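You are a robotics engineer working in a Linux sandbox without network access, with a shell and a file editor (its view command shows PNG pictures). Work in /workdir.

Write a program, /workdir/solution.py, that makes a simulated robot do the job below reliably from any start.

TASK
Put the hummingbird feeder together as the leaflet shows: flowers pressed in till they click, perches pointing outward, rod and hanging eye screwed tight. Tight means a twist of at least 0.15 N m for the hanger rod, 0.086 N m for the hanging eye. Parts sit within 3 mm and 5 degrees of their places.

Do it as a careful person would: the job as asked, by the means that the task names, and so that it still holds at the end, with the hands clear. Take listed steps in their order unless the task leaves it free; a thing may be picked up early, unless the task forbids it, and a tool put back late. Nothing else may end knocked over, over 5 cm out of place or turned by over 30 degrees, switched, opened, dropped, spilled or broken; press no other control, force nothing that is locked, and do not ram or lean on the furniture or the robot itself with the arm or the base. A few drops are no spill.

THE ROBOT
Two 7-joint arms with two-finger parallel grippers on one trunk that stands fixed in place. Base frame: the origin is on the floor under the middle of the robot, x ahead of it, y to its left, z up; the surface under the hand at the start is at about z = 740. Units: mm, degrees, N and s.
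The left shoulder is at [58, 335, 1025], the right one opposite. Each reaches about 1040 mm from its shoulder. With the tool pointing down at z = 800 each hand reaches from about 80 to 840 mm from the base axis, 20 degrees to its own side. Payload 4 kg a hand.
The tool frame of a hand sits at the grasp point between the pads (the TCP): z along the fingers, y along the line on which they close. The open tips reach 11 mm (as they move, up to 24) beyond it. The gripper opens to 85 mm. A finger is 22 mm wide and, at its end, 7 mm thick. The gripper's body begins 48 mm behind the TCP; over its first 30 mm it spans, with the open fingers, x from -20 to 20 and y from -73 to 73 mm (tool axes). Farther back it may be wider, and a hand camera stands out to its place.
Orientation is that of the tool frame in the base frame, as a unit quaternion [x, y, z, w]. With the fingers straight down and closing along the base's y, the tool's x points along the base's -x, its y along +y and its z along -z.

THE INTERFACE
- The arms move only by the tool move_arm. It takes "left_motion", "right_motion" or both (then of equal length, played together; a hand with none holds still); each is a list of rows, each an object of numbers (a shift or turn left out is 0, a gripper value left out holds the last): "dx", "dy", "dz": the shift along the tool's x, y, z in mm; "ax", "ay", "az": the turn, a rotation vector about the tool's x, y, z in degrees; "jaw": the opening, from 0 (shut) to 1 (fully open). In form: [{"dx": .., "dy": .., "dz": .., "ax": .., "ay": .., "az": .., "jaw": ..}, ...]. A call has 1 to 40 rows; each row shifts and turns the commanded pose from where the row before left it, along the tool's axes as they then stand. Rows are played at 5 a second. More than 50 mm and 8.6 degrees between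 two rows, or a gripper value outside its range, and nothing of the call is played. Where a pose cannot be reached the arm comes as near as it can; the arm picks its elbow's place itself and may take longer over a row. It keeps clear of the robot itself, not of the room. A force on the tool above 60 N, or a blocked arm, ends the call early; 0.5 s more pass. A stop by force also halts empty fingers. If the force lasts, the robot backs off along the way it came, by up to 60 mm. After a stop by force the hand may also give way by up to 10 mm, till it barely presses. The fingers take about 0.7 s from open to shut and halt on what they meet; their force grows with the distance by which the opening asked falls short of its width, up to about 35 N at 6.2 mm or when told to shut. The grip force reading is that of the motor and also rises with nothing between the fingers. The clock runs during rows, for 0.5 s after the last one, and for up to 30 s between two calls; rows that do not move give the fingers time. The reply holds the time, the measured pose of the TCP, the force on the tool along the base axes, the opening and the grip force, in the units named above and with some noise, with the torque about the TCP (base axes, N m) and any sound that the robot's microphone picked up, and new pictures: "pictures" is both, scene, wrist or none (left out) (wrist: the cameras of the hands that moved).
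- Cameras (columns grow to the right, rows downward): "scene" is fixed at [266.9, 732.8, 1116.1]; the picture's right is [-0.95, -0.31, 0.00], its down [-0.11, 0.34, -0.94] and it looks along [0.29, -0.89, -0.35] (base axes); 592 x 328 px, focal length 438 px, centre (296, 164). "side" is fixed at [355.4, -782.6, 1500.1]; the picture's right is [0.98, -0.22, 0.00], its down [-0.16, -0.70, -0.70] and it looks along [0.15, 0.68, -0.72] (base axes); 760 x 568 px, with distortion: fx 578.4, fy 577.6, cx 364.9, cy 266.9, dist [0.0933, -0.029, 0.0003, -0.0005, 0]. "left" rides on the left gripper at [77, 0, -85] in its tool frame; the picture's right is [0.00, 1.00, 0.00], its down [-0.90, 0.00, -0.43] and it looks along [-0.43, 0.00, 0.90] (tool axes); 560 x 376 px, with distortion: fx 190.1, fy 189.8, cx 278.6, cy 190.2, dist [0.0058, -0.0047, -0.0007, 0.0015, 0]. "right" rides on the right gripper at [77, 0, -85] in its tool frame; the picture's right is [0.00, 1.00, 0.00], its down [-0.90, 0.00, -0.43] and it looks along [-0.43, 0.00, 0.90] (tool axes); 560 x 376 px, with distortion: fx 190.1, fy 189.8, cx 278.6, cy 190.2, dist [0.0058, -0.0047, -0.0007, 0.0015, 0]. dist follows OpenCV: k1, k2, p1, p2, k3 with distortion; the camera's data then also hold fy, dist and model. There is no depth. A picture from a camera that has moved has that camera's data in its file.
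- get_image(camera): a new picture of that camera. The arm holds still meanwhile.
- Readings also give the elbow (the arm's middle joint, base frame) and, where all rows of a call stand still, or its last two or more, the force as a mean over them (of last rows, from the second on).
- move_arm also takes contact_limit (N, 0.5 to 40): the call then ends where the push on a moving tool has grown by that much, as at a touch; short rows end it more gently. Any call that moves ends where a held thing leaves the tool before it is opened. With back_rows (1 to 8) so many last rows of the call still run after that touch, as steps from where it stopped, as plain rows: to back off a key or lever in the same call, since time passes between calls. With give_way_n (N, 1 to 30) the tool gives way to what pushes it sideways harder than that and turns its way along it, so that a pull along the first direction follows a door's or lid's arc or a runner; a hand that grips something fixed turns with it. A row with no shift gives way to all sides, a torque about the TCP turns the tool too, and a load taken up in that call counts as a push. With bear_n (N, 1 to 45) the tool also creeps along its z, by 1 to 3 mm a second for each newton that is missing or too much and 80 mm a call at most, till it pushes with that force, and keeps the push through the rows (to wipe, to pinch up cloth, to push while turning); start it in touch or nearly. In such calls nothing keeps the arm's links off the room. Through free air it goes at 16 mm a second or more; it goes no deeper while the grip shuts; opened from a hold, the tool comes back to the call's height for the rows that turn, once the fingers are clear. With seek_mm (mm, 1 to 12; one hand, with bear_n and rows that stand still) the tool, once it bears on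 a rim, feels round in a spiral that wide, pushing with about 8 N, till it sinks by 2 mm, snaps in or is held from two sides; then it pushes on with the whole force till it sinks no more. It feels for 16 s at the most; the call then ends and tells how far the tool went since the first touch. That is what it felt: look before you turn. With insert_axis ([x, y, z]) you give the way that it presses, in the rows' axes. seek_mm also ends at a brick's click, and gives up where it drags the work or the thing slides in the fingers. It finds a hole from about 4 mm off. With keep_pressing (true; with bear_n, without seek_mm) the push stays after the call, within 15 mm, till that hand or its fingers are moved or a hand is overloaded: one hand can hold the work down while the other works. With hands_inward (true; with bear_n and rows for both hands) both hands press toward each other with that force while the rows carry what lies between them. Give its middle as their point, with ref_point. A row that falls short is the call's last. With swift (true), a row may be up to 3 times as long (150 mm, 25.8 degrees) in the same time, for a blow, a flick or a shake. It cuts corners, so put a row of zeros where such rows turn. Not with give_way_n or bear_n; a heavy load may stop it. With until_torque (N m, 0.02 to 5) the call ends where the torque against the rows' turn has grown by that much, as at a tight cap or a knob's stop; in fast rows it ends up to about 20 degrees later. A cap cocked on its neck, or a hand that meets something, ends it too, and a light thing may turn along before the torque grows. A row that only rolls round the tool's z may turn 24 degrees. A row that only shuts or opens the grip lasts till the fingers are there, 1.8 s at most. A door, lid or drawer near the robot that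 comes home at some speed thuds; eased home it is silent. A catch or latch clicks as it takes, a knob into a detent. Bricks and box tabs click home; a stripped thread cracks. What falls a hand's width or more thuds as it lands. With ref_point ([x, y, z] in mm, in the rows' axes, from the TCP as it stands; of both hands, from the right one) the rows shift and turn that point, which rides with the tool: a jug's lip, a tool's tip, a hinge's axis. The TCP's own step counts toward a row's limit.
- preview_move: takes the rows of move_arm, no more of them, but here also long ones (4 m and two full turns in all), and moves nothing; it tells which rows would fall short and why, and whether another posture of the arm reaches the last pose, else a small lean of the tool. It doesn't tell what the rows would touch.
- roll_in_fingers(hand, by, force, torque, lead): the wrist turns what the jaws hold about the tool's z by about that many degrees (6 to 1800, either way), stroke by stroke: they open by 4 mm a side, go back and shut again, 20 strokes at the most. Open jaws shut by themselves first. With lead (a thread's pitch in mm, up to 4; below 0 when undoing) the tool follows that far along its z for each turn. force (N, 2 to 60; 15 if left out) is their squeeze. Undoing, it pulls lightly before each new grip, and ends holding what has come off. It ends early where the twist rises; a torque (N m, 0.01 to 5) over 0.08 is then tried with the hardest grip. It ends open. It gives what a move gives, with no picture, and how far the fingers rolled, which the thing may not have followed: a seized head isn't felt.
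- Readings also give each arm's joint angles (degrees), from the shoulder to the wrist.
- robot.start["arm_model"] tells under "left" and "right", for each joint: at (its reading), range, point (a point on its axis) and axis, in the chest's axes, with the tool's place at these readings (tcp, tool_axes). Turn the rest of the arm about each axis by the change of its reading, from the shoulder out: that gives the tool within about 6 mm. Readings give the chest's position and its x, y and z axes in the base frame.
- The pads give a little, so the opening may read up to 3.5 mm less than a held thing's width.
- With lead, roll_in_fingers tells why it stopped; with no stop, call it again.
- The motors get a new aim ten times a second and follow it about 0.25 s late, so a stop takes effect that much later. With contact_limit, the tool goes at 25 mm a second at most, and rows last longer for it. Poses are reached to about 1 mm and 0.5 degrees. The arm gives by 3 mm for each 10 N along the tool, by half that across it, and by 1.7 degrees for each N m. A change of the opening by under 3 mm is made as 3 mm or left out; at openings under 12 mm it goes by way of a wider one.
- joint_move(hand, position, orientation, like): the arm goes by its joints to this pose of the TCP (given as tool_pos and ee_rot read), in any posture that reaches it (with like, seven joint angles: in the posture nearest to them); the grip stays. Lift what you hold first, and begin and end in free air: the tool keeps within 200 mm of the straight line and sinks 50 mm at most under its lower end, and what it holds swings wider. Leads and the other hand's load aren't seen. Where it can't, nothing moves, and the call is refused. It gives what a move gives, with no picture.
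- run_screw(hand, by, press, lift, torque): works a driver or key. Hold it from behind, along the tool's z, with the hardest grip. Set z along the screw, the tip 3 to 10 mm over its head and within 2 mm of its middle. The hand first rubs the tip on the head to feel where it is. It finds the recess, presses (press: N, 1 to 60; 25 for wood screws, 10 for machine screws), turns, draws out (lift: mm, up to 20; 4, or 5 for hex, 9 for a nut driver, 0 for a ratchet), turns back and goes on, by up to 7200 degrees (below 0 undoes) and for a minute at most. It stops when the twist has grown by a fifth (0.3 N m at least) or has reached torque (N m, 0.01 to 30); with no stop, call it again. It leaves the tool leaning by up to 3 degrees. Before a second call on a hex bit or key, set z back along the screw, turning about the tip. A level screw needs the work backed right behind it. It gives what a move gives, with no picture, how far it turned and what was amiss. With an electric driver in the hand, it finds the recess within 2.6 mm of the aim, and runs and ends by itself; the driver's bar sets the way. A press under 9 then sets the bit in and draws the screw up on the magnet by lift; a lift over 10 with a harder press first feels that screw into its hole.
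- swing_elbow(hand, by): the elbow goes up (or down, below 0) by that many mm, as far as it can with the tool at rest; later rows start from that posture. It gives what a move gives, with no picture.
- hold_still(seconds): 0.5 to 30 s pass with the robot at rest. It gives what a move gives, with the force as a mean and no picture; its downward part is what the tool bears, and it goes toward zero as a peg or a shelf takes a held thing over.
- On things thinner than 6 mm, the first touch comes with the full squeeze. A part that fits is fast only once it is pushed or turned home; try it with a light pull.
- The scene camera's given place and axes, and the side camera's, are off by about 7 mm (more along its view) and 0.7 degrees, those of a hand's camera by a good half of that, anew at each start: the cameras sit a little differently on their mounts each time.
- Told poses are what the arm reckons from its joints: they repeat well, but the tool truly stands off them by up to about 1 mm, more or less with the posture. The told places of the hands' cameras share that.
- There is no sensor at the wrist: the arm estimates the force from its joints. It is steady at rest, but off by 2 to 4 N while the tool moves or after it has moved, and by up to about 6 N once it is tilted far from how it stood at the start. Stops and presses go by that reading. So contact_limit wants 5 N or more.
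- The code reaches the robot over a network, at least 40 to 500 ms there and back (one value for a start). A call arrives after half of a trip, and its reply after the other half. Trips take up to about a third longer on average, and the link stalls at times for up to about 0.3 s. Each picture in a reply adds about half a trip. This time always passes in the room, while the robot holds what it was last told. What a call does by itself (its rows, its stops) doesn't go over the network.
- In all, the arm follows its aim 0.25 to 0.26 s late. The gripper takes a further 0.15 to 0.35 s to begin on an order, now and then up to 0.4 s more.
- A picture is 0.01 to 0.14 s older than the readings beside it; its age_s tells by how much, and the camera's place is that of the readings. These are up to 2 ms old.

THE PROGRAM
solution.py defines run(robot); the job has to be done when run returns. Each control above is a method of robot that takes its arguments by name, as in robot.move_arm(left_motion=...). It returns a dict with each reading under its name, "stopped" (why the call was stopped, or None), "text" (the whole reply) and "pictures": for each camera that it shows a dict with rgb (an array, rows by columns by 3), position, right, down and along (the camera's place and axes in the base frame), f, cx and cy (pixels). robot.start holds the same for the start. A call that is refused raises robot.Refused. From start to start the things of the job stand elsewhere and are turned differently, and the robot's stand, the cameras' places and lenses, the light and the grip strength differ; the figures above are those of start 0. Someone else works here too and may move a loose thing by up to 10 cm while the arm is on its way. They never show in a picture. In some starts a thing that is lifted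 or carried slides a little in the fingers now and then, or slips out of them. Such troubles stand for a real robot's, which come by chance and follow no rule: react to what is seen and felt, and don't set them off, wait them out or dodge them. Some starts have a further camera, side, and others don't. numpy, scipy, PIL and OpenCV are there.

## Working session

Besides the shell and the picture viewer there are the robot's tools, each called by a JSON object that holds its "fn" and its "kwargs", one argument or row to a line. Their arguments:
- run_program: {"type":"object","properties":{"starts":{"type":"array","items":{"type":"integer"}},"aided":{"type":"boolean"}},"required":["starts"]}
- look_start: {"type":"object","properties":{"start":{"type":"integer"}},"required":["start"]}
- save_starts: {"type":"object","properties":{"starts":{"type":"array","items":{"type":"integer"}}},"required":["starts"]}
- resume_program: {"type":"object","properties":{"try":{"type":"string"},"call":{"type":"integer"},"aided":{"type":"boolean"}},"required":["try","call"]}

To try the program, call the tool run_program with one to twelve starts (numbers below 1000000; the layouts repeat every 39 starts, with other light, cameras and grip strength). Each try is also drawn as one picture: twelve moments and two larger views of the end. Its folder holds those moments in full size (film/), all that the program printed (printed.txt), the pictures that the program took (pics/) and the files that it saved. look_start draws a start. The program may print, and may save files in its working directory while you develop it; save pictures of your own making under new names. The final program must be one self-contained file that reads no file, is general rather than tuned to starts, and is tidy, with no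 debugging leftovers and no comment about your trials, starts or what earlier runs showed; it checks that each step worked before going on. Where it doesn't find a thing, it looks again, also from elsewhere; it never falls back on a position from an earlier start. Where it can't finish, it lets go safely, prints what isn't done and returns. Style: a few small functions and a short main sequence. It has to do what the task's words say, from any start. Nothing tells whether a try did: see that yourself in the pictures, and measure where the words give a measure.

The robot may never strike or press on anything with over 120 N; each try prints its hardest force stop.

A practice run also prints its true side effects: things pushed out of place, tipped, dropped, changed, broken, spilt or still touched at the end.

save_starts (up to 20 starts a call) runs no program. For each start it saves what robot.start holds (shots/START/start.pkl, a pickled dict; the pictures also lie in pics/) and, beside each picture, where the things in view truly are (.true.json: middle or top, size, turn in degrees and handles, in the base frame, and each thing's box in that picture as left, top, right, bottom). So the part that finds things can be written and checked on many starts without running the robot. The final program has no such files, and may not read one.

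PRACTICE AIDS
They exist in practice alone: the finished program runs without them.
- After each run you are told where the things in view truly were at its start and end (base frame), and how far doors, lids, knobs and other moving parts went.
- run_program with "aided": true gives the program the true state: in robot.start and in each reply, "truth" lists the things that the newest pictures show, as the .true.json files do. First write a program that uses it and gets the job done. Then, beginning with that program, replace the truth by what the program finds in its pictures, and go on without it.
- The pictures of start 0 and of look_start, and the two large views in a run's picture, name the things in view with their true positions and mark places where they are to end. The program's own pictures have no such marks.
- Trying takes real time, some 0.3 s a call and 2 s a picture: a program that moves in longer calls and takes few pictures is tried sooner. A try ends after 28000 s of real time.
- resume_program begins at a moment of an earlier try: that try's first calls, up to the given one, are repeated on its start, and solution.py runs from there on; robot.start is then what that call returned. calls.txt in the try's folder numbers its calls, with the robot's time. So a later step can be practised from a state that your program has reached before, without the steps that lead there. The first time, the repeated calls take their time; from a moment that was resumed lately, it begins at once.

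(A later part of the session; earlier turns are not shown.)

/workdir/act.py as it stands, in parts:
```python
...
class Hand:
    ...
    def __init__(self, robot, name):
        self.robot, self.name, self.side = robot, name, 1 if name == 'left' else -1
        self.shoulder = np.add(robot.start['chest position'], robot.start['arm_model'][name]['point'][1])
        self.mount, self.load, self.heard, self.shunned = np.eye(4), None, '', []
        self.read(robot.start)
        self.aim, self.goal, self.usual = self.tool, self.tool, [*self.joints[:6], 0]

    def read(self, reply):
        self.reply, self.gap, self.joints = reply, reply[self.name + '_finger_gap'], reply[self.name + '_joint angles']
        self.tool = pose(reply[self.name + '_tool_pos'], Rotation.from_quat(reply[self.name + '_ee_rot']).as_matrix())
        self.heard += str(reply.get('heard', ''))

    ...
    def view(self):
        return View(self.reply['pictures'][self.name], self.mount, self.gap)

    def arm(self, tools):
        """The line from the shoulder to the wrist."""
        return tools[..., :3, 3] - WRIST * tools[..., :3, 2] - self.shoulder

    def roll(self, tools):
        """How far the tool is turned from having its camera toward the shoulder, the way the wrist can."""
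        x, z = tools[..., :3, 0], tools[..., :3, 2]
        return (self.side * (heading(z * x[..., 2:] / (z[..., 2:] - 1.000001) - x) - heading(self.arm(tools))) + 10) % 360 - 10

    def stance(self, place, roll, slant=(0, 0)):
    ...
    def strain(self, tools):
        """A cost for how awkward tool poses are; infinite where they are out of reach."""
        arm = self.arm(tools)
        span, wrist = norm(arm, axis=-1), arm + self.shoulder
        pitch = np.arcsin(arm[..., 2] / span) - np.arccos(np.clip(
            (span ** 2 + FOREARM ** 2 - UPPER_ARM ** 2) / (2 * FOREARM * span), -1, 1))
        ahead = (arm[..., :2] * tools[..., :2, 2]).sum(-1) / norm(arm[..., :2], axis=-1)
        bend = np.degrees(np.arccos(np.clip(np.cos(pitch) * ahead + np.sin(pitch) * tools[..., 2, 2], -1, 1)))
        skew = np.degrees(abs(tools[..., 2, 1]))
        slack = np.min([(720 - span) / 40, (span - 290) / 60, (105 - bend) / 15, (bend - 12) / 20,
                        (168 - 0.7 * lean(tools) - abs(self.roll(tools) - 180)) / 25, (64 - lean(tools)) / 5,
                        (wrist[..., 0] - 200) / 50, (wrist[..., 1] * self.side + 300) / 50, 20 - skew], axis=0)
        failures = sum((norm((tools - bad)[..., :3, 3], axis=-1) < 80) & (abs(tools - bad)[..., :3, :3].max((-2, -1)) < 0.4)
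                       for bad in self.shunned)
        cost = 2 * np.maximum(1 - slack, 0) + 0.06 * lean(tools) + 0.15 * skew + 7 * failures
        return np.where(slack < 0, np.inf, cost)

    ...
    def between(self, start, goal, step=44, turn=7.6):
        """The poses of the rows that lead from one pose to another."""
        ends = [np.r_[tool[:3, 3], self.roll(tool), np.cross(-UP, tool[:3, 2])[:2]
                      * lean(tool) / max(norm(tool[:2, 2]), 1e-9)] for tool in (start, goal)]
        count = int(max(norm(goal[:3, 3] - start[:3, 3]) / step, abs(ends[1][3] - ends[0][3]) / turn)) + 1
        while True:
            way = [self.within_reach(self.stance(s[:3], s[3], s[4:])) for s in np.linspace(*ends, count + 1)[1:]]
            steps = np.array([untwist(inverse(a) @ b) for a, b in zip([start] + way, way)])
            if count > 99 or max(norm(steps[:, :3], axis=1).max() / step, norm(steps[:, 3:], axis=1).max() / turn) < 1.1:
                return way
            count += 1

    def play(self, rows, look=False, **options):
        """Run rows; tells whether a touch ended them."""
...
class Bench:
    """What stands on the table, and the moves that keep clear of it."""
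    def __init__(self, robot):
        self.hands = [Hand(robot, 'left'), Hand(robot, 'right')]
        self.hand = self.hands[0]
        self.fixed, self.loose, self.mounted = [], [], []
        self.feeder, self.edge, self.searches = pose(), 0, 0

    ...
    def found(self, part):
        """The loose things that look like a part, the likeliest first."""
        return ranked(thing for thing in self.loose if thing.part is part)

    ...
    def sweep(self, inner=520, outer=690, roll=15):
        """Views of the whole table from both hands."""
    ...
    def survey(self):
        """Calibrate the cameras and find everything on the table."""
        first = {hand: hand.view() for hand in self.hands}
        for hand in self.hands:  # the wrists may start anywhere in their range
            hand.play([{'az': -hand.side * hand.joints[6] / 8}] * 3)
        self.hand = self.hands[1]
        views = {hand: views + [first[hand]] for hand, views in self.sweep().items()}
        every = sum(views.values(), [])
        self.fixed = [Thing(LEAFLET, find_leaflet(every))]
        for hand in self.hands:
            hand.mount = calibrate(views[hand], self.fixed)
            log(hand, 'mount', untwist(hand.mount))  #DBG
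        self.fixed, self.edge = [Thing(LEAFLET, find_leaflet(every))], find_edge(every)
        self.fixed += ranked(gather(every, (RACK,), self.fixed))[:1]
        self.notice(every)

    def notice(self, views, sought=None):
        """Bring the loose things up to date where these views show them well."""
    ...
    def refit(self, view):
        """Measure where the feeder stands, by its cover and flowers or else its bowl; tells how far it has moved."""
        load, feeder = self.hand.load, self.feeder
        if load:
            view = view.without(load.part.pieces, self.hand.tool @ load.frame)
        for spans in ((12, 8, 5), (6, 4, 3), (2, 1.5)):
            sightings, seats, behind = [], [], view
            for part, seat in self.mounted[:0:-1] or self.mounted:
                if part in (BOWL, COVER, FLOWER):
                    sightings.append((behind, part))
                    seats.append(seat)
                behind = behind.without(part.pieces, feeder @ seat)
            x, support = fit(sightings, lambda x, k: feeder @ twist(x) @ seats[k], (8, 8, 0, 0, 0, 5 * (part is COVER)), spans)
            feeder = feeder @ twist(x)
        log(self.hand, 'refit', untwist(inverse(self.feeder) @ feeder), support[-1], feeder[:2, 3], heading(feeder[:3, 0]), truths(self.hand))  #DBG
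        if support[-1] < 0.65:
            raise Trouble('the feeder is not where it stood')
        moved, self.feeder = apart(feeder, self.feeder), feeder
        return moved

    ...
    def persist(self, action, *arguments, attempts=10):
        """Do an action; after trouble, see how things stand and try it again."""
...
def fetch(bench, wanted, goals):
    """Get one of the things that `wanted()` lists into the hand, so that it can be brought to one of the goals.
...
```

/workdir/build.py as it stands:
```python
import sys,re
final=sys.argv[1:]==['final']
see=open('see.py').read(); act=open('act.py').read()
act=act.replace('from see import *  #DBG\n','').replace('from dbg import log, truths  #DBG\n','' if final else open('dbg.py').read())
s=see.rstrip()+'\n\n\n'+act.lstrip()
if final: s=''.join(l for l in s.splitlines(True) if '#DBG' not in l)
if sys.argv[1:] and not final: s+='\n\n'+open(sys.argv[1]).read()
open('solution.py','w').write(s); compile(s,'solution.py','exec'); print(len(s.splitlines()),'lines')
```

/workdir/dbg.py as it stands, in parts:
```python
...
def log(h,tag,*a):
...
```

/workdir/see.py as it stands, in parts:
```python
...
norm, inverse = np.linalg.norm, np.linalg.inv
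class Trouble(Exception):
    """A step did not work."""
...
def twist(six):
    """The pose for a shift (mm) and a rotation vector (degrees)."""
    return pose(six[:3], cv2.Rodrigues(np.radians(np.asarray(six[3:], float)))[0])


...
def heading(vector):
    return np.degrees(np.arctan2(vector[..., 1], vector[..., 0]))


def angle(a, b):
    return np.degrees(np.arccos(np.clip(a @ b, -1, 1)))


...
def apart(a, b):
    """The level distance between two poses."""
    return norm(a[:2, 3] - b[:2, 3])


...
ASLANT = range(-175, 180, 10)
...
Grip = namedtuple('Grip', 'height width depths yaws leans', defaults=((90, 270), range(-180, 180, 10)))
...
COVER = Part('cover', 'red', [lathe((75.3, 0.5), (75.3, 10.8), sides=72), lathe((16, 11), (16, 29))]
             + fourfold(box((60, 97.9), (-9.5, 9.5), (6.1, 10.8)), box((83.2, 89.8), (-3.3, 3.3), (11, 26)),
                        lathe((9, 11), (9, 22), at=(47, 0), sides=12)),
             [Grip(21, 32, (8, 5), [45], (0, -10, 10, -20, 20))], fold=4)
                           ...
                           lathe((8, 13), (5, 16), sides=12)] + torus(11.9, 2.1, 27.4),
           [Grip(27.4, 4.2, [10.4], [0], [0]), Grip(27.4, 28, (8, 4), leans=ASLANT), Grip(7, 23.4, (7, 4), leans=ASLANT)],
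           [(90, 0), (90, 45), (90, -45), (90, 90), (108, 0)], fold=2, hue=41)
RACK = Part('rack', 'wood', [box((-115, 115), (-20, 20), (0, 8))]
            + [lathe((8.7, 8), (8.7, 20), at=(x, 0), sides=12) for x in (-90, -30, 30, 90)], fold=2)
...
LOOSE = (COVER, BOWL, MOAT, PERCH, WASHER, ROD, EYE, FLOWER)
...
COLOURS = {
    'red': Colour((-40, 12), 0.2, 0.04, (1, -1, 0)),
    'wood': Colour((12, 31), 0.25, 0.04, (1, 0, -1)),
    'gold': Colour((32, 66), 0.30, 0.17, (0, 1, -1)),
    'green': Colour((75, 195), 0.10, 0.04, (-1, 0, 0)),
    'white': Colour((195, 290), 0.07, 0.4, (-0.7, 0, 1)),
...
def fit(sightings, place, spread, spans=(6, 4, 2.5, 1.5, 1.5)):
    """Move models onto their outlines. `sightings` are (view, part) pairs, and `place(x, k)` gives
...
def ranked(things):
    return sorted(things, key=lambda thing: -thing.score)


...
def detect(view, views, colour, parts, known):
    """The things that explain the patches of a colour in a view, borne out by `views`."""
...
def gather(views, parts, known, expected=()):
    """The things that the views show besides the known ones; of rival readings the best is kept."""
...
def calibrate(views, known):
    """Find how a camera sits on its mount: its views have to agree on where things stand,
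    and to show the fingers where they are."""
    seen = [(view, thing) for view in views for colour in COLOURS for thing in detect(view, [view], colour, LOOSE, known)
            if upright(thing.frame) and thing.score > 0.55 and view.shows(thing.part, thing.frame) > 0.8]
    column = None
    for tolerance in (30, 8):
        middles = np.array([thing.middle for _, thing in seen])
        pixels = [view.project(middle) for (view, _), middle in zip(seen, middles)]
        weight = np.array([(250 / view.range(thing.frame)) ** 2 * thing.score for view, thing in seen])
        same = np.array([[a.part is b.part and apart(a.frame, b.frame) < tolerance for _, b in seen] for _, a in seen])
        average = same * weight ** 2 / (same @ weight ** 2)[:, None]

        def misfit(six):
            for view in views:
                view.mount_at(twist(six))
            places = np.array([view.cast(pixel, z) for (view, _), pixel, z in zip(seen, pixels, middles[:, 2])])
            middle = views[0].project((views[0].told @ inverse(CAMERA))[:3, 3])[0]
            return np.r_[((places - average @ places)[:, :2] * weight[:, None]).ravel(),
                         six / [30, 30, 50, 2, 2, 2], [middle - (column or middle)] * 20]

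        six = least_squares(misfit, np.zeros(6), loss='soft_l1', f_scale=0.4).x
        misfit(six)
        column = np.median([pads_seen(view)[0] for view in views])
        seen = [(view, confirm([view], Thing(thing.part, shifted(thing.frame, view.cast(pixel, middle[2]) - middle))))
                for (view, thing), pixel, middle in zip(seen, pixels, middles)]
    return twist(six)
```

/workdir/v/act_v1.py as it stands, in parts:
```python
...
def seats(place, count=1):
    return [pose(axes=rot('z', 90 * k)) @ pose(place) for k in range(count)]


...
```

```bash
cd /workdir && sed -n 451,900p act.py
```

```text
        hand = self.hand
        roll = np.clip(hand.roll(hand.aim), 75, 285)
        views = [self.look(hand.stance((*place[:2], 940), roll + turn) @ pose((-50, 0, 0)), gap=85)
                 for place in places for turn in (-50, 50)]
        if self.mounted:
            self.find_feeder(views)
        self.notice(views)

    def search(self):
        """Look over the whole table again, from other places than before."""
        self.searches += 1
        views = sum(self.sweep(*((400, 600, 50), (590, 720, 30))[self.searches % 2]).values(), [])
        if self.mounted:
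            self.find_feeder(views)
        self.loose = []
        self.notice(views)

    def free_goals(self, part, rest, onward=None):
        """Goals on free ground in easy reach at which a part rests this way, to be taken `onward` from there."""
        places, found = box(range(self.edge + 100, 700, 20), range(-460, 461, 20), [TABLE]), []
        room, terrain = np.minimum(open_ground(self.things(), places) - part.radius, 110), Terrain(self.things())
        for hand in self.hands:
            place = places[np.argmax(room - 0.25 * abs(norm((places - hand.shoulder)[:, :2], axis=1) - 490)
                                     - 0.1 * abs(places[:, 1] - 150 * hand.side))]
            for yaw in part.yaws[::2] if upright(rest) else range(0, 360, 30):
                stop = Thing(part, part.lying(rot('z', yaw) @ rest, place))
                cost = 6 + min(plan(other, stop, terrain, onward).cost for other in self.hands) if onward else 0
                found += [Goal(stop.frame @ spin, cost) for spin in (part.spins if upright(rest) else [np.eye(4)])]
        return found

    def best_plan(self, things, goals):
        """The best plan for one of these things; those that lie in the feeder's way come first."""
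        terrains = {thing: Terrain([other for other in self.things() if apart(other.frame, thing.frame) > 1])
                    for thing in things}
        return min((plan(hand, thing, terrains[thing], goals) for hand in self.hands for thing in things),
                   key=lambda choice: choice.cost + 0.3 * min(apart(choice.thing.frame, self.feeder), 170))

    def choose(self, wanted, goals):
        """A plan for a wanted thing: straight to a goal, or else by way of standing or lying on free ground."""
        things = [thing for thing in wanted() if not self.overhangs(thing)]
        if not things:
            return None
        rests = [*things[0].part.rests[:2], things[0].frame[:3, :3]]
        for enough in (15, 45, 45, np.inf):
            choice = self.best_plan(things, goals)
            if choice.cost < enough:
                return choice
            if rests:
                goals = goals + self.free_goals(things[0].part, rests.pop(0), goals)

    def inspect(self, choice):
        """Look at a thing from aside, from both sides if it may be lying, and then the way it is to be taken."""
        hand, thing = self.hand, choice.thing
        tool = self.viewpoint(thing, (choice.start @ inverse(choice.hold.frame))[:3, :3])
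        above = self.viewpoint(thing, hand.stance(thing.middle, hand.roll(tool))[:3, :3])
        side = np.sign((hand.aim - above)[:3, 3] @ above[:3, 1] or 1)
        asides = (120, -120) if thing.part is FLOWER or not upright(thing.frame) else [80]
        stances = [above @ pose((0, side * aside, -10)) for aside in asides]
        stances = [shifted(stance, (max(0, 230 - stance[0, 3]), 0, 0)) for stance in stances] + [tool]
        views = [self.look(stance, gap=choice.hold.gap) for stance in stances]
        self.notice(views[::-1], thing)

    def approach(self, wanted, goals):
        """Look at a wanted thing from close by until a plan for it stands; None if there is none."""
        looked, searched = None, False
        for _ in range(6):
            choice = self.choose(wanted, goals)
            log(self.hand, 'plan', choice)  #DBG
            if not choice and searched:
                return None
            if not choice:
                self.search()
                searched = True
            elif (looked is not None and choice.hand is self.hand and choice.thing.score > 0.48
                  and norm(choice.thing.middle - looked) < 25):
                return choice
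            else:
                self.use(choice.hand)
                self.inspect(choice)
                looked = choice.thing.middle
        return None

    def pick(self, choice):
        hand, part, width = self.hand, choice.thing.part, choice.hold.width
        tool = choice.start @ inverse(choice.hold.frame)
        depth = apply(choice.start, part.points)[:, 2].max() - apply(tool, hand_shape(width)[0])[:, 2].min()
        self.travel(raised(tool, depth + 5), gap=choice.hold.gap)
        if hand.lower(tool) > 2.5:
            raise Trouble(f'the fingers met something beside the {part.name}')
        frame = inverse(hand.tool) @ choice.start
        frame = shifted(frame, (0, -apply(frame, UP * choice.hold.height)[1], 0))
        hand.jaws(0)
        if not (2 if part is EYE else max(width - 4.5, 2)) < hand.gap < width + 2.5:
            raise Trouble(f'the fingers missed the {part.name}')
        hand.load = Load(part, frame, choice.start)

    def release(self, play=12):
        self.hand.jaws(min(85, self.hand.gap + play))
        self.hand.load = None

    def put_down(self, frame):
        """Set the load down on the table."""
        hand, part = self.hand, self.hand.load.part
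        tool = frame @ inverse(hand.load.frame)
        self.travel(raised(tool, 10))
        hand.lower(raised(tool, -1.5))
        self.release(part.play)
        self.loose.append(Thing(part, frame))

    def let_go(self):
        """Put back what the hand holds, and open it."""
        if self.hand.load:
            self.put_down(self.hand.load.origin)
        else:
            self.release()

    def persist(self, action, *arguments, attempts=10):
        """Do an action; after trouble, see how things stand and try it again."""
        for attempt in range(attempts):
            try:
                if attempt:
                    place = self.hand.aim[:3, 3]
                    self.let_go()
                    self.look_around(place)
                return action(self, *arguments)
            except Trouble as trouble:
                log(self.hand, 'TROUBLE', trouble)  #DBG
                self.hand.shunned.append(self.hand.goal)
                if attempt + 1 == attempts:
                    raise
                print(f'Trying again: {trouble}.')


# ---------------------------------------------------------------- the steps

STROKE = 225  # degrees of screwing with one grip
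TRIALS = [0 * UP] + [rot('z', 30 * k) @ (2.2 + 2 * (k % 2), 0, 0) for k in (*range(0, 12, 2), *range(1, 12, 2))]


def best_site(bench, here, things):
    """Where both hands reach the feeder and things leave it room, and how much better that is than here."""
    places = np.r_[[here], box(range(max(340, bench.edge + 100), 620, 10), range(-200, 201, 10), [TABLE])]
    room = np.min([open_ground([thing], places) + {COVER: 50, LEAFLET: -15}.get(thing.part, 0) for thing in things], 0)
    spans = np.array([norm((places - hand.shoulder)[:, :2], axis=1) for hand in bench.hands])
    merit = np.minimum(room, 140) - np.maximum(spans.max(0) - 610, 0) - 0.02 * norm(places - here, axis=1)
    log(bench.hand, 'site', places[0], merit[0], places[merit.argmax()], merit.max())  #DBG
    return [Goal(pose(places[merit.argmax()]) @ spin) for spin in SPINS], merit.max() - merit[0]


def move_feeder(bench):
    """Carry the feeder by its top to other free ground."""
    bowl, mounted = Thing(BOWL, bench.feeder @ UNDER_COVER), bench.mounted
    pieces = [apply(inverse(bowl.frame), piece) for thing in bench.built() for piece in thing.pieces]
    grip = Grip(max(piece[:, 2].max() for piece in pieces) - 3, 6, [4], range(0, 360, 30), [0])
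    whole = Thing(Part('feeder', 'red', pieces, [grip], fold=1), bowl.frame)
    choice = bench.best_plan([whole], best_site(bench, bowl.frame[:3, 3], [bowl] + bench.fixed + bench.loose)[0])
    log(bench.hand, 'move feeder', choice)  #DBG
    if choice.hold:
        bench.use(choice.hand)
        bench.refit(bench.look(whole.frame @ inverse(choice.hold.frame) @ pose((0, 0, -25)), gap=38))
        bench.pick(choice._replace(start=bench.feeder @ UNDER_COVER))
        bench.mounted = []
        try:
            bench.put_down(choice.goal.frame)
        finally:
            bench.mounted = mounted
        bench.feeder = bench.loose.pop().frame @ inverse(UNDER_COVER)
        bench.look_around(bowl.middle)


def fetch(bench, wanted, goals):
    """Get one of the things that `wanted()` lists into the hand, so that it can be brought to one of the goals.
    Tells which goal, or None if there is no way."""
    for _ in range(6):
        choice = bench.approach(wanted, goals)
        if not choice:
            return None
        bench.pick(choice)
        bench.loose.remove(choice.thing)
        if any(choice.goal is goal for goal in goals):
            return choice.goal
        bench.put_down(choice.goal.frame)
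    raise Trouble(f'the {choice.thing.part.name} would not stand up')


def move_loose(bench, thing, goals):
    """Move a loose thing to one of the goals on the table, if there is a way."""
    goal = fetch(bench, lambda: sorted(bench.found(thing.part), key=lambda now: apart(now.frame, thing.frame))[:1], goals)
    if goal:
        bench.put_down(goal.frame)


def make_way(bench, part):
    """Move away what is nearest to a part that cannot be taken; the feeder may hide one that is not seen."""
    nearest = bench.built()[0]
    for stuck in bench.found(part)[:1]:
        others = bench.built() + [other for other in bench.loose if other.part is not part and other.score > 0.6]
        nearest = min(others, key=lambda other: open_ground([other], stuck.middle[None]))
    log(bench.hand, 'make way', bench.found(part), nearest)  #DBG
    if nearest in bench.loose:
        move_loose(bench, nearest, bench.free_goals(nearest.part, nearest.frame[:3, :3]))
    else:
        move_feeder(bench)


def site_bowl(bench):
    """Have the bowl stand where both hands reach it and the feeder has room."""
    for bowl in bench.found(BOWL)[:1]:
        goals, gain = best_site(bench, bowl.frame[:3, 3], bench.things(bowl))
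        if gain > 15:
            move_loose(bench, bowl, goals)
    if not bench.found(BOWL):
        bench.search()
        raise Trouble('the bowl was not found')
    bowl = bench.found(BOWL)[0]
    bench.loose.remove(bowl)
    bench.feeder, bench.mounted = bowl.frame @ inverse(UNDER_COVER), [(BOWL, UNDER_COVER)]


def insert(bench, step, seat):
    """Bring the load over its seat and lower it until it rests there, feeling round for the way in."""
    hand, part = bench.hand, step.part

    def tool(height, aside=0):
        return shifted(bench.feeder @ seat @ inverse(hand.load.frame), UP * height + aside)

    lookout = tool(step.entry + 18)
    if part is COVER:  # it hides the bowl from above
        lookout = lookout @ pose((-30, 170 * np.sign((hand.aim - lookout)[:3, 3] @ lookout[:3, 1] or 1), 0))
    view = bench.look(lookout)
    bench.refit(view)
    held = hand.tool @ hand.load.frame  #DBG
    fitted, support = refine([view], part, held, (2, 0, 2, 0, 5, 0), hand.tool[:3, :3], spans=(3, 2, 1.5))  #DBG
    log(hand, 'held', part.name, view.match(part, held), view.match(part, fitted), support, view.shows(part, held), untwist(inverse(hand.tool) @ fitted @ inverse(hand.load.frame)), Thing(part, held).middle, lean(hand.tool))  #DBG
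    if part is COVER:
        bench.travel(tool(step.entry + 18))
    for aside in TRIALS:
        hand.go(raised(hand.aim, max(0, (tool(step.entry + 3) - hand.aim)[2, 3])), tool(step.entry + 3, aside))
        if part is PERCH:  # the feeder would tip before a miss is felt
            hand.lower(tool(step.entry - 5, aside))
            hand.play([{}], look=True)
            if bench.refit(hand.view()) > 2.5:
                break
        hand.lower(tool(0.5 if part is PERCH else -4, aside))
        height = (hand.tool - tool(0))[2, 3]
        log(hand, 'inserted', part.name, height, aside)  #DBG
        if height < -2.8:
            break
        if height < step.proud + 2.5:
            if part is COVER:
                bench.feeder = pose(bench.feeder[:3, 3], rot('z', heading((hand.tool @ hand.load.frame)[:3, 0])))
            hand.load = None
            return
    raise Trouble(f'the {part.name} did not go in')


def leave(bench, seat):
    bench.release()


def press_flower(bench, seat):
    """Push the flower home with the shut finger tips."""
    hand = bench.hand
    bench.release()
    top = hand.stance(apply(bench.feeder @ seat, UP * (19.8 + tip_reach(0))), hand.roll(hand.aim))
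    bench.travel(raised(top, 6))
    hand.jaws(0)
    for force in (25, 38):
        hand.play([{}] * 7, bear_n=force)
        height = (hand.tool - top)[2, 3]
        hand.go(raised(top, 6 + force / 4))
        log(hand, 'pressed', height, hand.heard)  #DBG
        if -3 < height < (2 if 'snap' in hand.heard else 0.7):
            return
    raise Trouble('a flower did not click')


def check_perch(bench, seat):
    bench.release()
    view = bench.look(bench.viewpoint(Thing(PERCH, bench.feeder @ seat), bench.hand.aim[:3, :3]))
    bench.refit(view)
    perch = confirm([view], Thing(PERCH, bench.feeder @ seat))
    log(bench.hand, 'perch', untwist(inverse(bench.feeder @ seat) @ perch.frame), perch.score)  #DBG
    if perch.score < 0.35 or not bench.sits(perch, seat):
        raise Trouble('a perch does not sit on its peg')


def screwing(degrees):
    """Rows that screw in, slowly lest a jolt swing the perches."""
    return [{'az': 45 / 7}] * (degrees * 7 // 45) + [{}]


def stroke(hand, degrees, force):
    """Screw in while pressing, and let go; tells the tool's height under the push."""
    hand.play([{}] * 3, bear_n=force)
    hand.play(screwing(degrees))
    height = hand.tool[2, 3]
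    hand.lift_off(force, 38)
    return height


def turn_back(bench, height, degrees):
    """Centre the open fingers on the feeder, ready for a stroke; tells how far the feeder has turned."""
    hand = bench.hand
    tool = hand.stance(apply(bench.feeder, UP * height), 180 + hand.side * degrees / 2)
    if apart(hand.aim, tool) > 8:
        bench.travel(tool, gap=38)
    hand.go(tool, look=True)
    view = hand.view()
    spin = bench.spin(view)
    bench.feeder = bench.feeder @ pose(axes=rot('z', spin))
    bench.refit(view)
    hand.go(pose(apply(bench.feeder, UP * (height - 2)), hand.aim[:3, :3]))
    return spin


def screw_rod(bench, seat):
    """Turn the rod by its collar with the palm on its top until it sinks no more, then hard."""
    hand, palm, heights = bench.hand, seat[2, 3] + 128.5 - 48, [20] * 3
    if hand.gap < 10:
        stroke(hand, STROKE, 8)
    for _ in range(18):
        spin = turn_back(bench, palm + heights[-1] + 7, STROKE)
        seated = pose(apply(bench.feeder, UP * palm), hand.aim[:3, :3])
        touched = hand.lower(raised(seated, -4)) > 2
        hand.jaws(0)
        if not (touched and 14 < hand.gap < 20):
            raise Trouble('the rod does not stand on the stud')
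        if heights[-1] < 1.2 and (abs(spin) > 15 or heights[-3] - heights[-1] < 0.5):
            stroke(hand, 90, 30)
            turn_back(bench, palm + 20, 0)
            return
        heights.append(stroke(hand, STROKE, 14) - seated[2, 3])
        log(hand, 'rod', heights[-1])  #DBG
    raise Trouble('the rod does not screw down')


def turns_along(bench):
    """Screw on by an eighth of a turn; tells whether the whole feeder has turned with the hand."""
    bench.hand.play(screwing(45), look=True)
    log(bench.hand, 'eye', bench.spin(bench.hand.view()), truths(bench.hand))  #DBG
    return abs(bench.spin(bench.hand.view())) > 14


def screw_eye(bench, seat):
    """Turn the eye until the whole feeder, pressed on the table, turns along."""
    hand, ring = bench.hand, seat[2, 3] + 18 + tip_reach(4.2)
    for degrees in (STROKE, 360 - STROKE) * 8:  # the way back is half a turn, to meet the ring's plane again
        if hand.gap > 10:
            turn_back(bench, ring + 3, degrees)
            hand.jaws(0)
        if not 2 < hand.gap < 10:
            raise Trouble('the eye does not sit on the rod')
        hand.play([{}] * 3, bear_n=10)
        tight = any(turns_along(bench) for _ in range(degrees // 45))
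        hand.lift_off(10, 38)
        if tight:
            turn_back(bench, ring + 30, 0)
            return
    raise Trouble('the eye does not screw down')


def swung_perches(bench):
    """The seats of the perches that do not point straight outward, as seen from two sides."""
    seats, swings = bench.taken(PERCH), {}
    for roll in (270, 90) if bench.hand.roll(bench.hand.aim) > 180 else (90, 270):
        view = bench.look(bench.hand.stance(apply(bench.feeder, UP * 200), roll), gap=85)
        bench.refit(view)
        for k, seat in enumerate(seats):
            frame, support = refine([view], PERCH, bench.feeder @ seat, (3, 3, 0, 0, 0, 10))
            swing = heading((inverse(bench.feeder @ seat) @ frame)[:3, 0])
            swings[k] = max(swings.get(k, (0, 0)), (support * view.shows(PERCH, frame), swing))
    log(bench.hand, 'swings', *swings.values())  #DBG
    if min(swings.values())[0] < 0.4:
        raise Trouble('a perch was not seen on its peg')
    return [seats[k] for k, (_, swing) in swings.items() if abs(swing) > 3.5]


def square_perches(bench):
    """Check that the perches still point outward, and pinch those square that have swung."""
    seats = swung_perches(bench)
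    for seat in seats:
        perch = Thing(PERCH, bench.feeder @ seat)
        choice = bench.best_plan([perch], [Goal(perch.frame)])
        if choice.hold:
            bench.use(choice.hand)
            bench.refit(bench.look(bench.viewpoint(perch, (perch.frame @ inverse(choice.hold.frame))[:3, :3])))
            bench.pick(choice._replace(start=bench.feeder @ seat))
            bench.release()
    if seats and swung_perches(bench):
        raise Trouble('a perch does not point outward')


def mount(bench, step):
    """Put one part on its seat, unless it is there already, and finish it off."""
    part = step.part
    seats = [seat for seat in step.seats if not any(seat is other for other in bench.taken(part))]
    there = [(thing, seat) for thing in bench.found(part) for seat in seats if bench.sits(thing, seat)]
    if there:
        thing, seat = there[0]
        bench.loose.remove(thing)
    else:
        feeder, spins = bench.feeder, part.spins if part is PERCH else SPINS
        goal = fetch(bench, lambda: bench.found(part)[:len(seats)],
                     [Goal(feeder @ seat @ spin, 0, seat, step.lean, step.roll) for seat in seats for spin in spins])
        if not goal:
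            make_way(bench, part)
            raise Trouble(f'found no way to take the {part.name}')
        seat, bench.hand.heard = goal.seat, ''
        insert(bench, step, inverse(feeder) @ goal.frame)
    bench.mounted.append((part, seat))
    try:
        bench.persist(step.finish, seat, attempts=4 if part in (ROD, EYE) else 1)
    except Trouble:
        bench.mounted.pop()
        bench.loose.append(Thing(part, raised(bench.feeder @ seat, step.proud / 2)))
        raise


def around(place, count=1):
    return [pose(axes=rot('z', 90 * k)) @ pose(place) for k in range(count)]


STEPS = (
    Step(COVER, around((0, 0, 0)), 47, 0, leave, 21),
    Step(FLOWER, around((47, 0, 13), 4), 9, 2, press_flower),
    Step(PERCH, around((86.5, 0, 11), 4), 15, 2, check_perch),
    Step(WASHER, around((0, 0, 29)), 18, 0, leave),
    Step(ROD, around((0, 0, 37)), 10, 6, screw_rod, 1, STROKE / 2),
    Step(MOAT, around((0, 0, 127)), 39, 0, leave),
    Step(EYE, around((0, 0, 157)), 9, 3, screw_eye, 1, STROKE / 2),
)


def run(robot):
    bench, todo = Bench(robot), [step for step in STEPS for _ in step.seats]
    try:
        bench.survey()
        bench.persist(site_bowl)
        while todo:
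            bench.persist(mount, todo[0])
            todo.pop(0)
        bench.persist(square_perches, attempts=3)
        print('The feeder is put together.')
    except Trouble as trouble:
        print(f'Not done: {trouble}. Parts left:', ', '.join(step.part.name for step in todo) or 'none')
        with suppress(Trouble):
            bench.let_go()
    with suppress(Trouble):
        bench.park()
```

```bash
cd /workdir && cp see.py v/see_v6.py && cp act.py v/act_v6.py && awk 'length>120 && !/#DBG/ {print FILENAME": "FNR": "length}' see.py act.py; cat dbg.py; cat x5.py; cat lv.py; ls runs | tail -30
```

```text
see.py: 158: 122
see.py: 564: 121
act.py: 116: 127
act.py: 135: 124
act.py: 154: 121
act.py: 409: 127
act.py: 638: 122
import numpy as _np, time as _time
_np.set_printoptions(precision=2,suppress=True,linewidth=200)
_T0=_time.time()
def _f(x):
    n=type(x).__name__
    if n=='Thing': return f"{x.part.name}{x.frame[:3,3].round(1)} y{_np.degrees(_np.arctan2(x.frame[1,0],x.frame[0,0])):.0f} t{_np.degrees(_np.arccos(min(1,x.frame[2,2]))):.0f} s{x.score:.2f}"
    if n=='Plan' and not x.hold: return 'no plan'
    if n=='Plan':
        t=x.start@_np.linalg.inv(x.hold.frame); g=x.goal.frame
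        return f"cost {x.cost:.1f} {x.hand.name} {_f(x.thing)} w{x.hold.width} hc{x.hold.cost:.1f} lean {_np.degrees(_np.arccos(min(1,-t[2,2]))):.0f} roll {x.hand.roll(t):.0f} -> {g[:3,3].round()} t{_np.degrees(_np.arccos(min(1,g[2,2]))):.0f} {'seat' if x.goal.seat is not None else 'ground'}"
    if isinstance(x,(list,tuple)): return '['+'; '.join(map(_f,x))+']'
    if isinstance(x,float): return f'{x:.2f}'
    return str(x)
def log(h,tag,*a):
    r=h.reply; s=f"[{r['clock']}|{_time.time()-_T0:.0f}] {h.name[0]} {tag} "+' '.join(map(_f,a))
    if tag=='play':
        s+=f" p={h.tool[:3,3]} roll={h.roll(h.tool):.0f} gap={h.gap} F={r[h.name+'_force']} Tz={r[h.name+'_torque'][2]} q7={r[h.name+'_joint angles'][6]} {r.get('heard') or ''} {(r['stopped'] or '')[:110]}"
        if 'seek_mm' in s or 'short' in r['text']: s+=' TEXT '+' '.join(l for l in r['text'].split('\n') if not l.startswith(('left_','right_','chest','clock')))[:400]
        if r.get('truth') and h.load: s+=' TRUTH '+str([(t['centre'],t['yaw'],t['tilt']) for t in r['truth'] if h.load.part.name in t['name'] and _np.linalg.norm(_np.array(t['centre'])-h.tool[:3,3])<90])
        elif r.get("truth") and "bear_n" in s: s+=" "+truths(h)
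    if tag=='plan' and a[0] and a[0].hold and r.get('truth'):
        th=a[0].thing; s+=f' MID {th.middle.round()} TRUTH '+str([(t['centre'],t['yaw'],t['tilt']) for t in r['truth'] if th.part.name in t['name'] and _np.linalg.norm(_np.array(t['centre'])-th.middle)<40])
    open('log.txt','a').write(s+'\n')
def truths(h):
    T=h.reply.get('truth') or []; c=[t for t in T if 'cover' in t['name']]
    if not c: return ''
    c=c[0]; near=[t for t in T if _np.hypot(t['centre'][0]-c['centre'][0],t['centre'][1]-c['centre'][1])<125]
    return f"TRUE cover {c['centre']} y{(c['yaw']-45)%90} t{c['tilt']} perch {[(t['yaw']-c['yaw']+90)%90-45 for t in near if 'perch' in t['name']]} "+' '.join(f"{t['name'].split()[-1]}{t['centre']}y{t['yaw']}" for t in near if t['name'].split()[-1] in('rod','eye'))
# practice only: drop carried parts now and then, to exercise the recovery
_play, _run = Hand.play, run
def play(self, rows, look=False, **options):
    if self.load and len(rows) > 7 and not {'contact_limit', 'bear_n'} & set(options) and _rng.random() < _P and _n[0] < 4:
        _n[0] += 1
        k = int(len(rows) * _rng.uniform(0.35, 0.85)); part = self.load.part.name
        rows = [dict(r) for r in rows[:min(k + 3, 40)]]; rows[min(k, len(rows) - 1)]['jaw'] = min(1, (self.gap + 14) / 85)
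        self.load = None
        _play(self, rows, **options); _play(self, [{'jaw': 0}])
        log(self, 'DROPPED', part)
        raise Trouble('a part slipped out of the fingers')
    return _play(self, rows, look, **options)
Hand.play = play
_P, _n = 0.22, [0]
def run(robot):
    global _rng
    _rng = np.random.default_rng(int(abs(sum(robot.start['left_joint angles'])) * 10) + 1)
    _run(robot)
"""lv.py run t0 t1 [all]: compact log between times;  lv.py run: the troubles"""
import sys,re
L=open(f'runs/{sys.argv[1]}/log.txt').read().splitlines()
def t(l): return float(l[1:l.index('|')]) if l.startswith('[') and '|' in l[:10] else -1
def c(l):
    l=re.sub(r'\|\d+\]',']',l); l=re.sub(r' +',' ',l).replace("'swift': False",'').replace("'swift': True",'sw').replace("'pictures': 'wrist'",'pic').replace("'contact_limit'",'cl').replace('[ ','[')
    l=re.sub(r'stopped in row \d+ \(\w+ hand\): the force on the tool changed.*?lies?|stopped in row \d+ \(\w+ hand\): the force on the tool changed by as much as was asked; the commanded pose now l?','TOUCH',l)
    l=re.sub(r' Tz=\S+ q7=\S+','',l); l=re.sub(r'(play \d+ \{.*?\}) \[.*?\]',r'\1',l); l=re.sub(r'\.0\b','',l); l=l.replace('{, ','{').replace(', }','}').replace('{}','')
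    return l[:int(sys.argv[5]) if len(sys.argv)>5 else 230]
if len(sys.argv)==2: print(*[c(l) for l in L if 'TROUBLE' in l],sep='\n')
else:
    for l in L:
        if float(sys.argv[2])<=t(l)<=float(sys.argv[3]) and (len(sys.argv)>4 and re.search(sys.argv[4],l) or len(sys.argv)==4 and ' play ' not in l and ' notice ' not in l): print(c(l))
023_start22
023_start23
023_start24
023_start3
024_start23
025_start18
025_start21
025_start23
025_start25
025_start26
025_start27
025_start28
025_start29
025_start30
025_start31
025_start32
025_start38
026_start27
027_start41
027_start45
027_start52
027_start54
027_start57
027_start66
027_start69
027_start72
027_start73
027_start74
027_start75
027_start76
```

```bash
cd /workdir && python - <<'E'
s=open('see.py').read(); a=open('act.py').read()
def r(t,o,n):
    assert t.count(o)==1,(t.count(o),o); return t.replace(o,n)
s=r(s,'''           [Grip(27.4, 4.2, [10.4], [0], [0]), Grip(27.4, 28, (8, 4), leans=ASLANT), Grip(7, 23.4, (7, 4), leans=ASLANT)],
''','''           [Grip(27.4, 4.2, [10.4], [0], [0]), Grip(27.4, 28, (8, 4), leans=ASLANT),
            Grip(7, 23.4, (7, 4), leans=ASLANT)],
''')
s=r(s,'''    seen = [(view, thing) for view in views for colour in COLOURS for thing in detect(view, [view], colour, LOOSE, known)
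''','''    seen = [(view, thing) for view, colour in product(views, COLOURS)
            for thing in detect(view, [view], colour, LOOSE, known)
''')
a=r(a,'''        return (self.side * (heading(z * x[..., 2:] / (z[..., 2:] - 1.000001) - x) - heading(self.arm(tools))) + 10) % 360 - 10
''','''        facing = heading(z * x[..., 2:] / (z[..., 2:] - 1.000001) - x)
        return (self.side * (facing - heading(self.arm(tools))) + 10) % 360 - 10
''')
a=r(a,'''        failures = sum((norm((tools - bad)[..., :3, 3], axis=-1) < 80) & (abs(tools - bad)[..., :3, :3].max((-2, -1)) < 0.4)
                       for bad in self.shunned)
''','''        failures = sum((norm(off[..., :3, 3], axis=-1) < 80) & (abs(off[..., :3, :3]).max((-2, -1)) < 0.4)
                       for off in (tools - failed for failed in self.shunned))
''')
a=r(a,'''            if count > 99 or max(norm(steps[:, :3], axis=1).max() / step, norm(steps[:, 3:], axis=1).max() / turn) < 1.1:
''','''            if count > 99 or np.all(norm(steps.reshape(-1, 2, 3), axis=2) / (step, turn) < 1.1):
''')
a=r(a,'''            x, support = fit(sightings, lambda x, k: feeder @ twist(x) @ seats[k], (8, 8, 0, 0, 0, 5 * (part is COVER)), spans)
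''','''            spread = (8, 8, 0, 0, 0, 5 * (len(self.mounted) > 1))
            x, support = fit(sightings, lambda x, k: feeder @ twist(x) @ seats[k], spread, spans)
''')
a=r(a,'''    goal = fetch(bench, lambda: sorted(bench.found(thing.part), key=lambda now: apart(now.frame, thing.frame))[:1], goals)
    if goal:
''','''    def same():
        return sorted(bench.found(thing.part), key=lambda seen: apart(seen.frame, thing.frame))[:1]

    goal = fetch(bench, same, goals)
    if goal:
''')
# survey can be repeated
a=r(a,'''        self.aim, self.goal, self.usual = self.tool, self.tool, [*self.joints[:6], 0]
''','''        self.aim, self.goal, self.usual = self.tool, self.tool, [*self.joints[:6], 0]
        self.first_view = self.view()
''')
a=r(a,'''        first = {hand: hand.view() for hand in self.hands}
        for hand in self.hands:  # the wrists may start anywhere in their range
            hand.play([{'az': -hand.side * hand.joints[6] / 8}] * 3)
        self.hand = self.hands[1]
        views = {hand: views + [first[hand]] for hand, views in self.sweep().items()}
''','''        for hand in self.hands:  # the wrists may start anywhere in their range
            hand.play([{'az': -hand.side * hand.joints[6] / 8}] * 3)
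        views = {hand: views + [hand.first_view] for hand, views in self.sweep().items()}
''')
a=r(a,'''        self.hand = self.hands[0]
        self.fixed, self.loose, self.mounted''','''        self.hand = self.hands[1]
        self.fixed, self.loose, self.mounted''')
a=r(a,'''        self.fixed += ranked(gather(every, (RACK,), self.fixed))[:1]
        self.notice(every)
''','''        self.fixed += ranked(gather(every, (RACK,), self.fixed))[:1]
        self.loose = []
        self.notice(every)
''')
a=r(a,'''            except Trouble as trouble:
                log(self.hand, 'TROUBLE', trouble)  #DBG
''','''            except (Trouble, ValueError) as trouble:  # a fit with nothing to go by raises ValueError
                log(self.hand, 'TROUBLE', trouble, '' if isinstance(trouble, Trouble) else __import__('traceback').format_exc())  #DBG
''')
a=r(a,'''                if attempt + 1 == attempts:
                    raise
''','''                if attempt + 1 == attempts:
                    raise Trouble(trouble) from trouble
''')
a=r(a,'''        bench.survey()
        bench.persist(site_bowl)
''','''        bench.persist(Bench.survey, attempts=2)
        bench.persist(site_bowl)
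''')
open('see.py','w').write(s); open('act.py','w').write(a)
E
grep -n "def angle\|angle(\|def base\|base()\|def leave\|find_edge\|\.searches\|def around" see.py act.py; python build.py x5.py; awk 'length>120 && !/#DBG/ {print FILENAME": "FNR": "length}' see.py act.py
```

```text
see.py:68:def angle(a, b):
see.py:358:def find_edges(view, colour, pixels, normals, span):
see.py:387:            miss, seen = find_edges(view, part.colour, pixels, normals, span)
see.py:546:def find_edge(views):
act.py:304:        self.feeder, self.edge, self.searches = pose(), 0, 0
act.py:379:        self.fixed, self.edge = [Thing(LEAFLET, find_leaflet(every))], find_edge(every)
act.py:394:    def base(self):
act.py:438:        part, seat = self.base()
act.py:463:        self.searches += 1
act.py:464:        views = sum(self.sweep(*((400, 600, 50), (590, 720, 30))[self.searches % 2]).values(), [])
act.py:712:def leave(bench, seat):
act.py:875:def around(place, count=1):
1542 lines
```

```bash
cd /workdir && python - <<'E'
s=open('see.py').read()
o='''def angle(a, b):
    return np.degrees(np.arccos(np.clip(a @ b, -1, 1)))


'''
assert o in s
open('see.py','w').write(s.replace(o,''))
E
grep -n "angle(" t2*.py dbg.py | head; python build.py x5.py
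```

```text
t22.py:22:        if d>5 or abs(angle(th.frame[:3,2],UP)-tr[k]['tilt'])>15: print('    off',th.part.name,mid(th).round(),round(th.score,2),'tilt',round(angle(th.frame[:3,2],UP)),k and ((mid(th)-k[1]).round(),tr[k]['tilt']))
1538 lines
```

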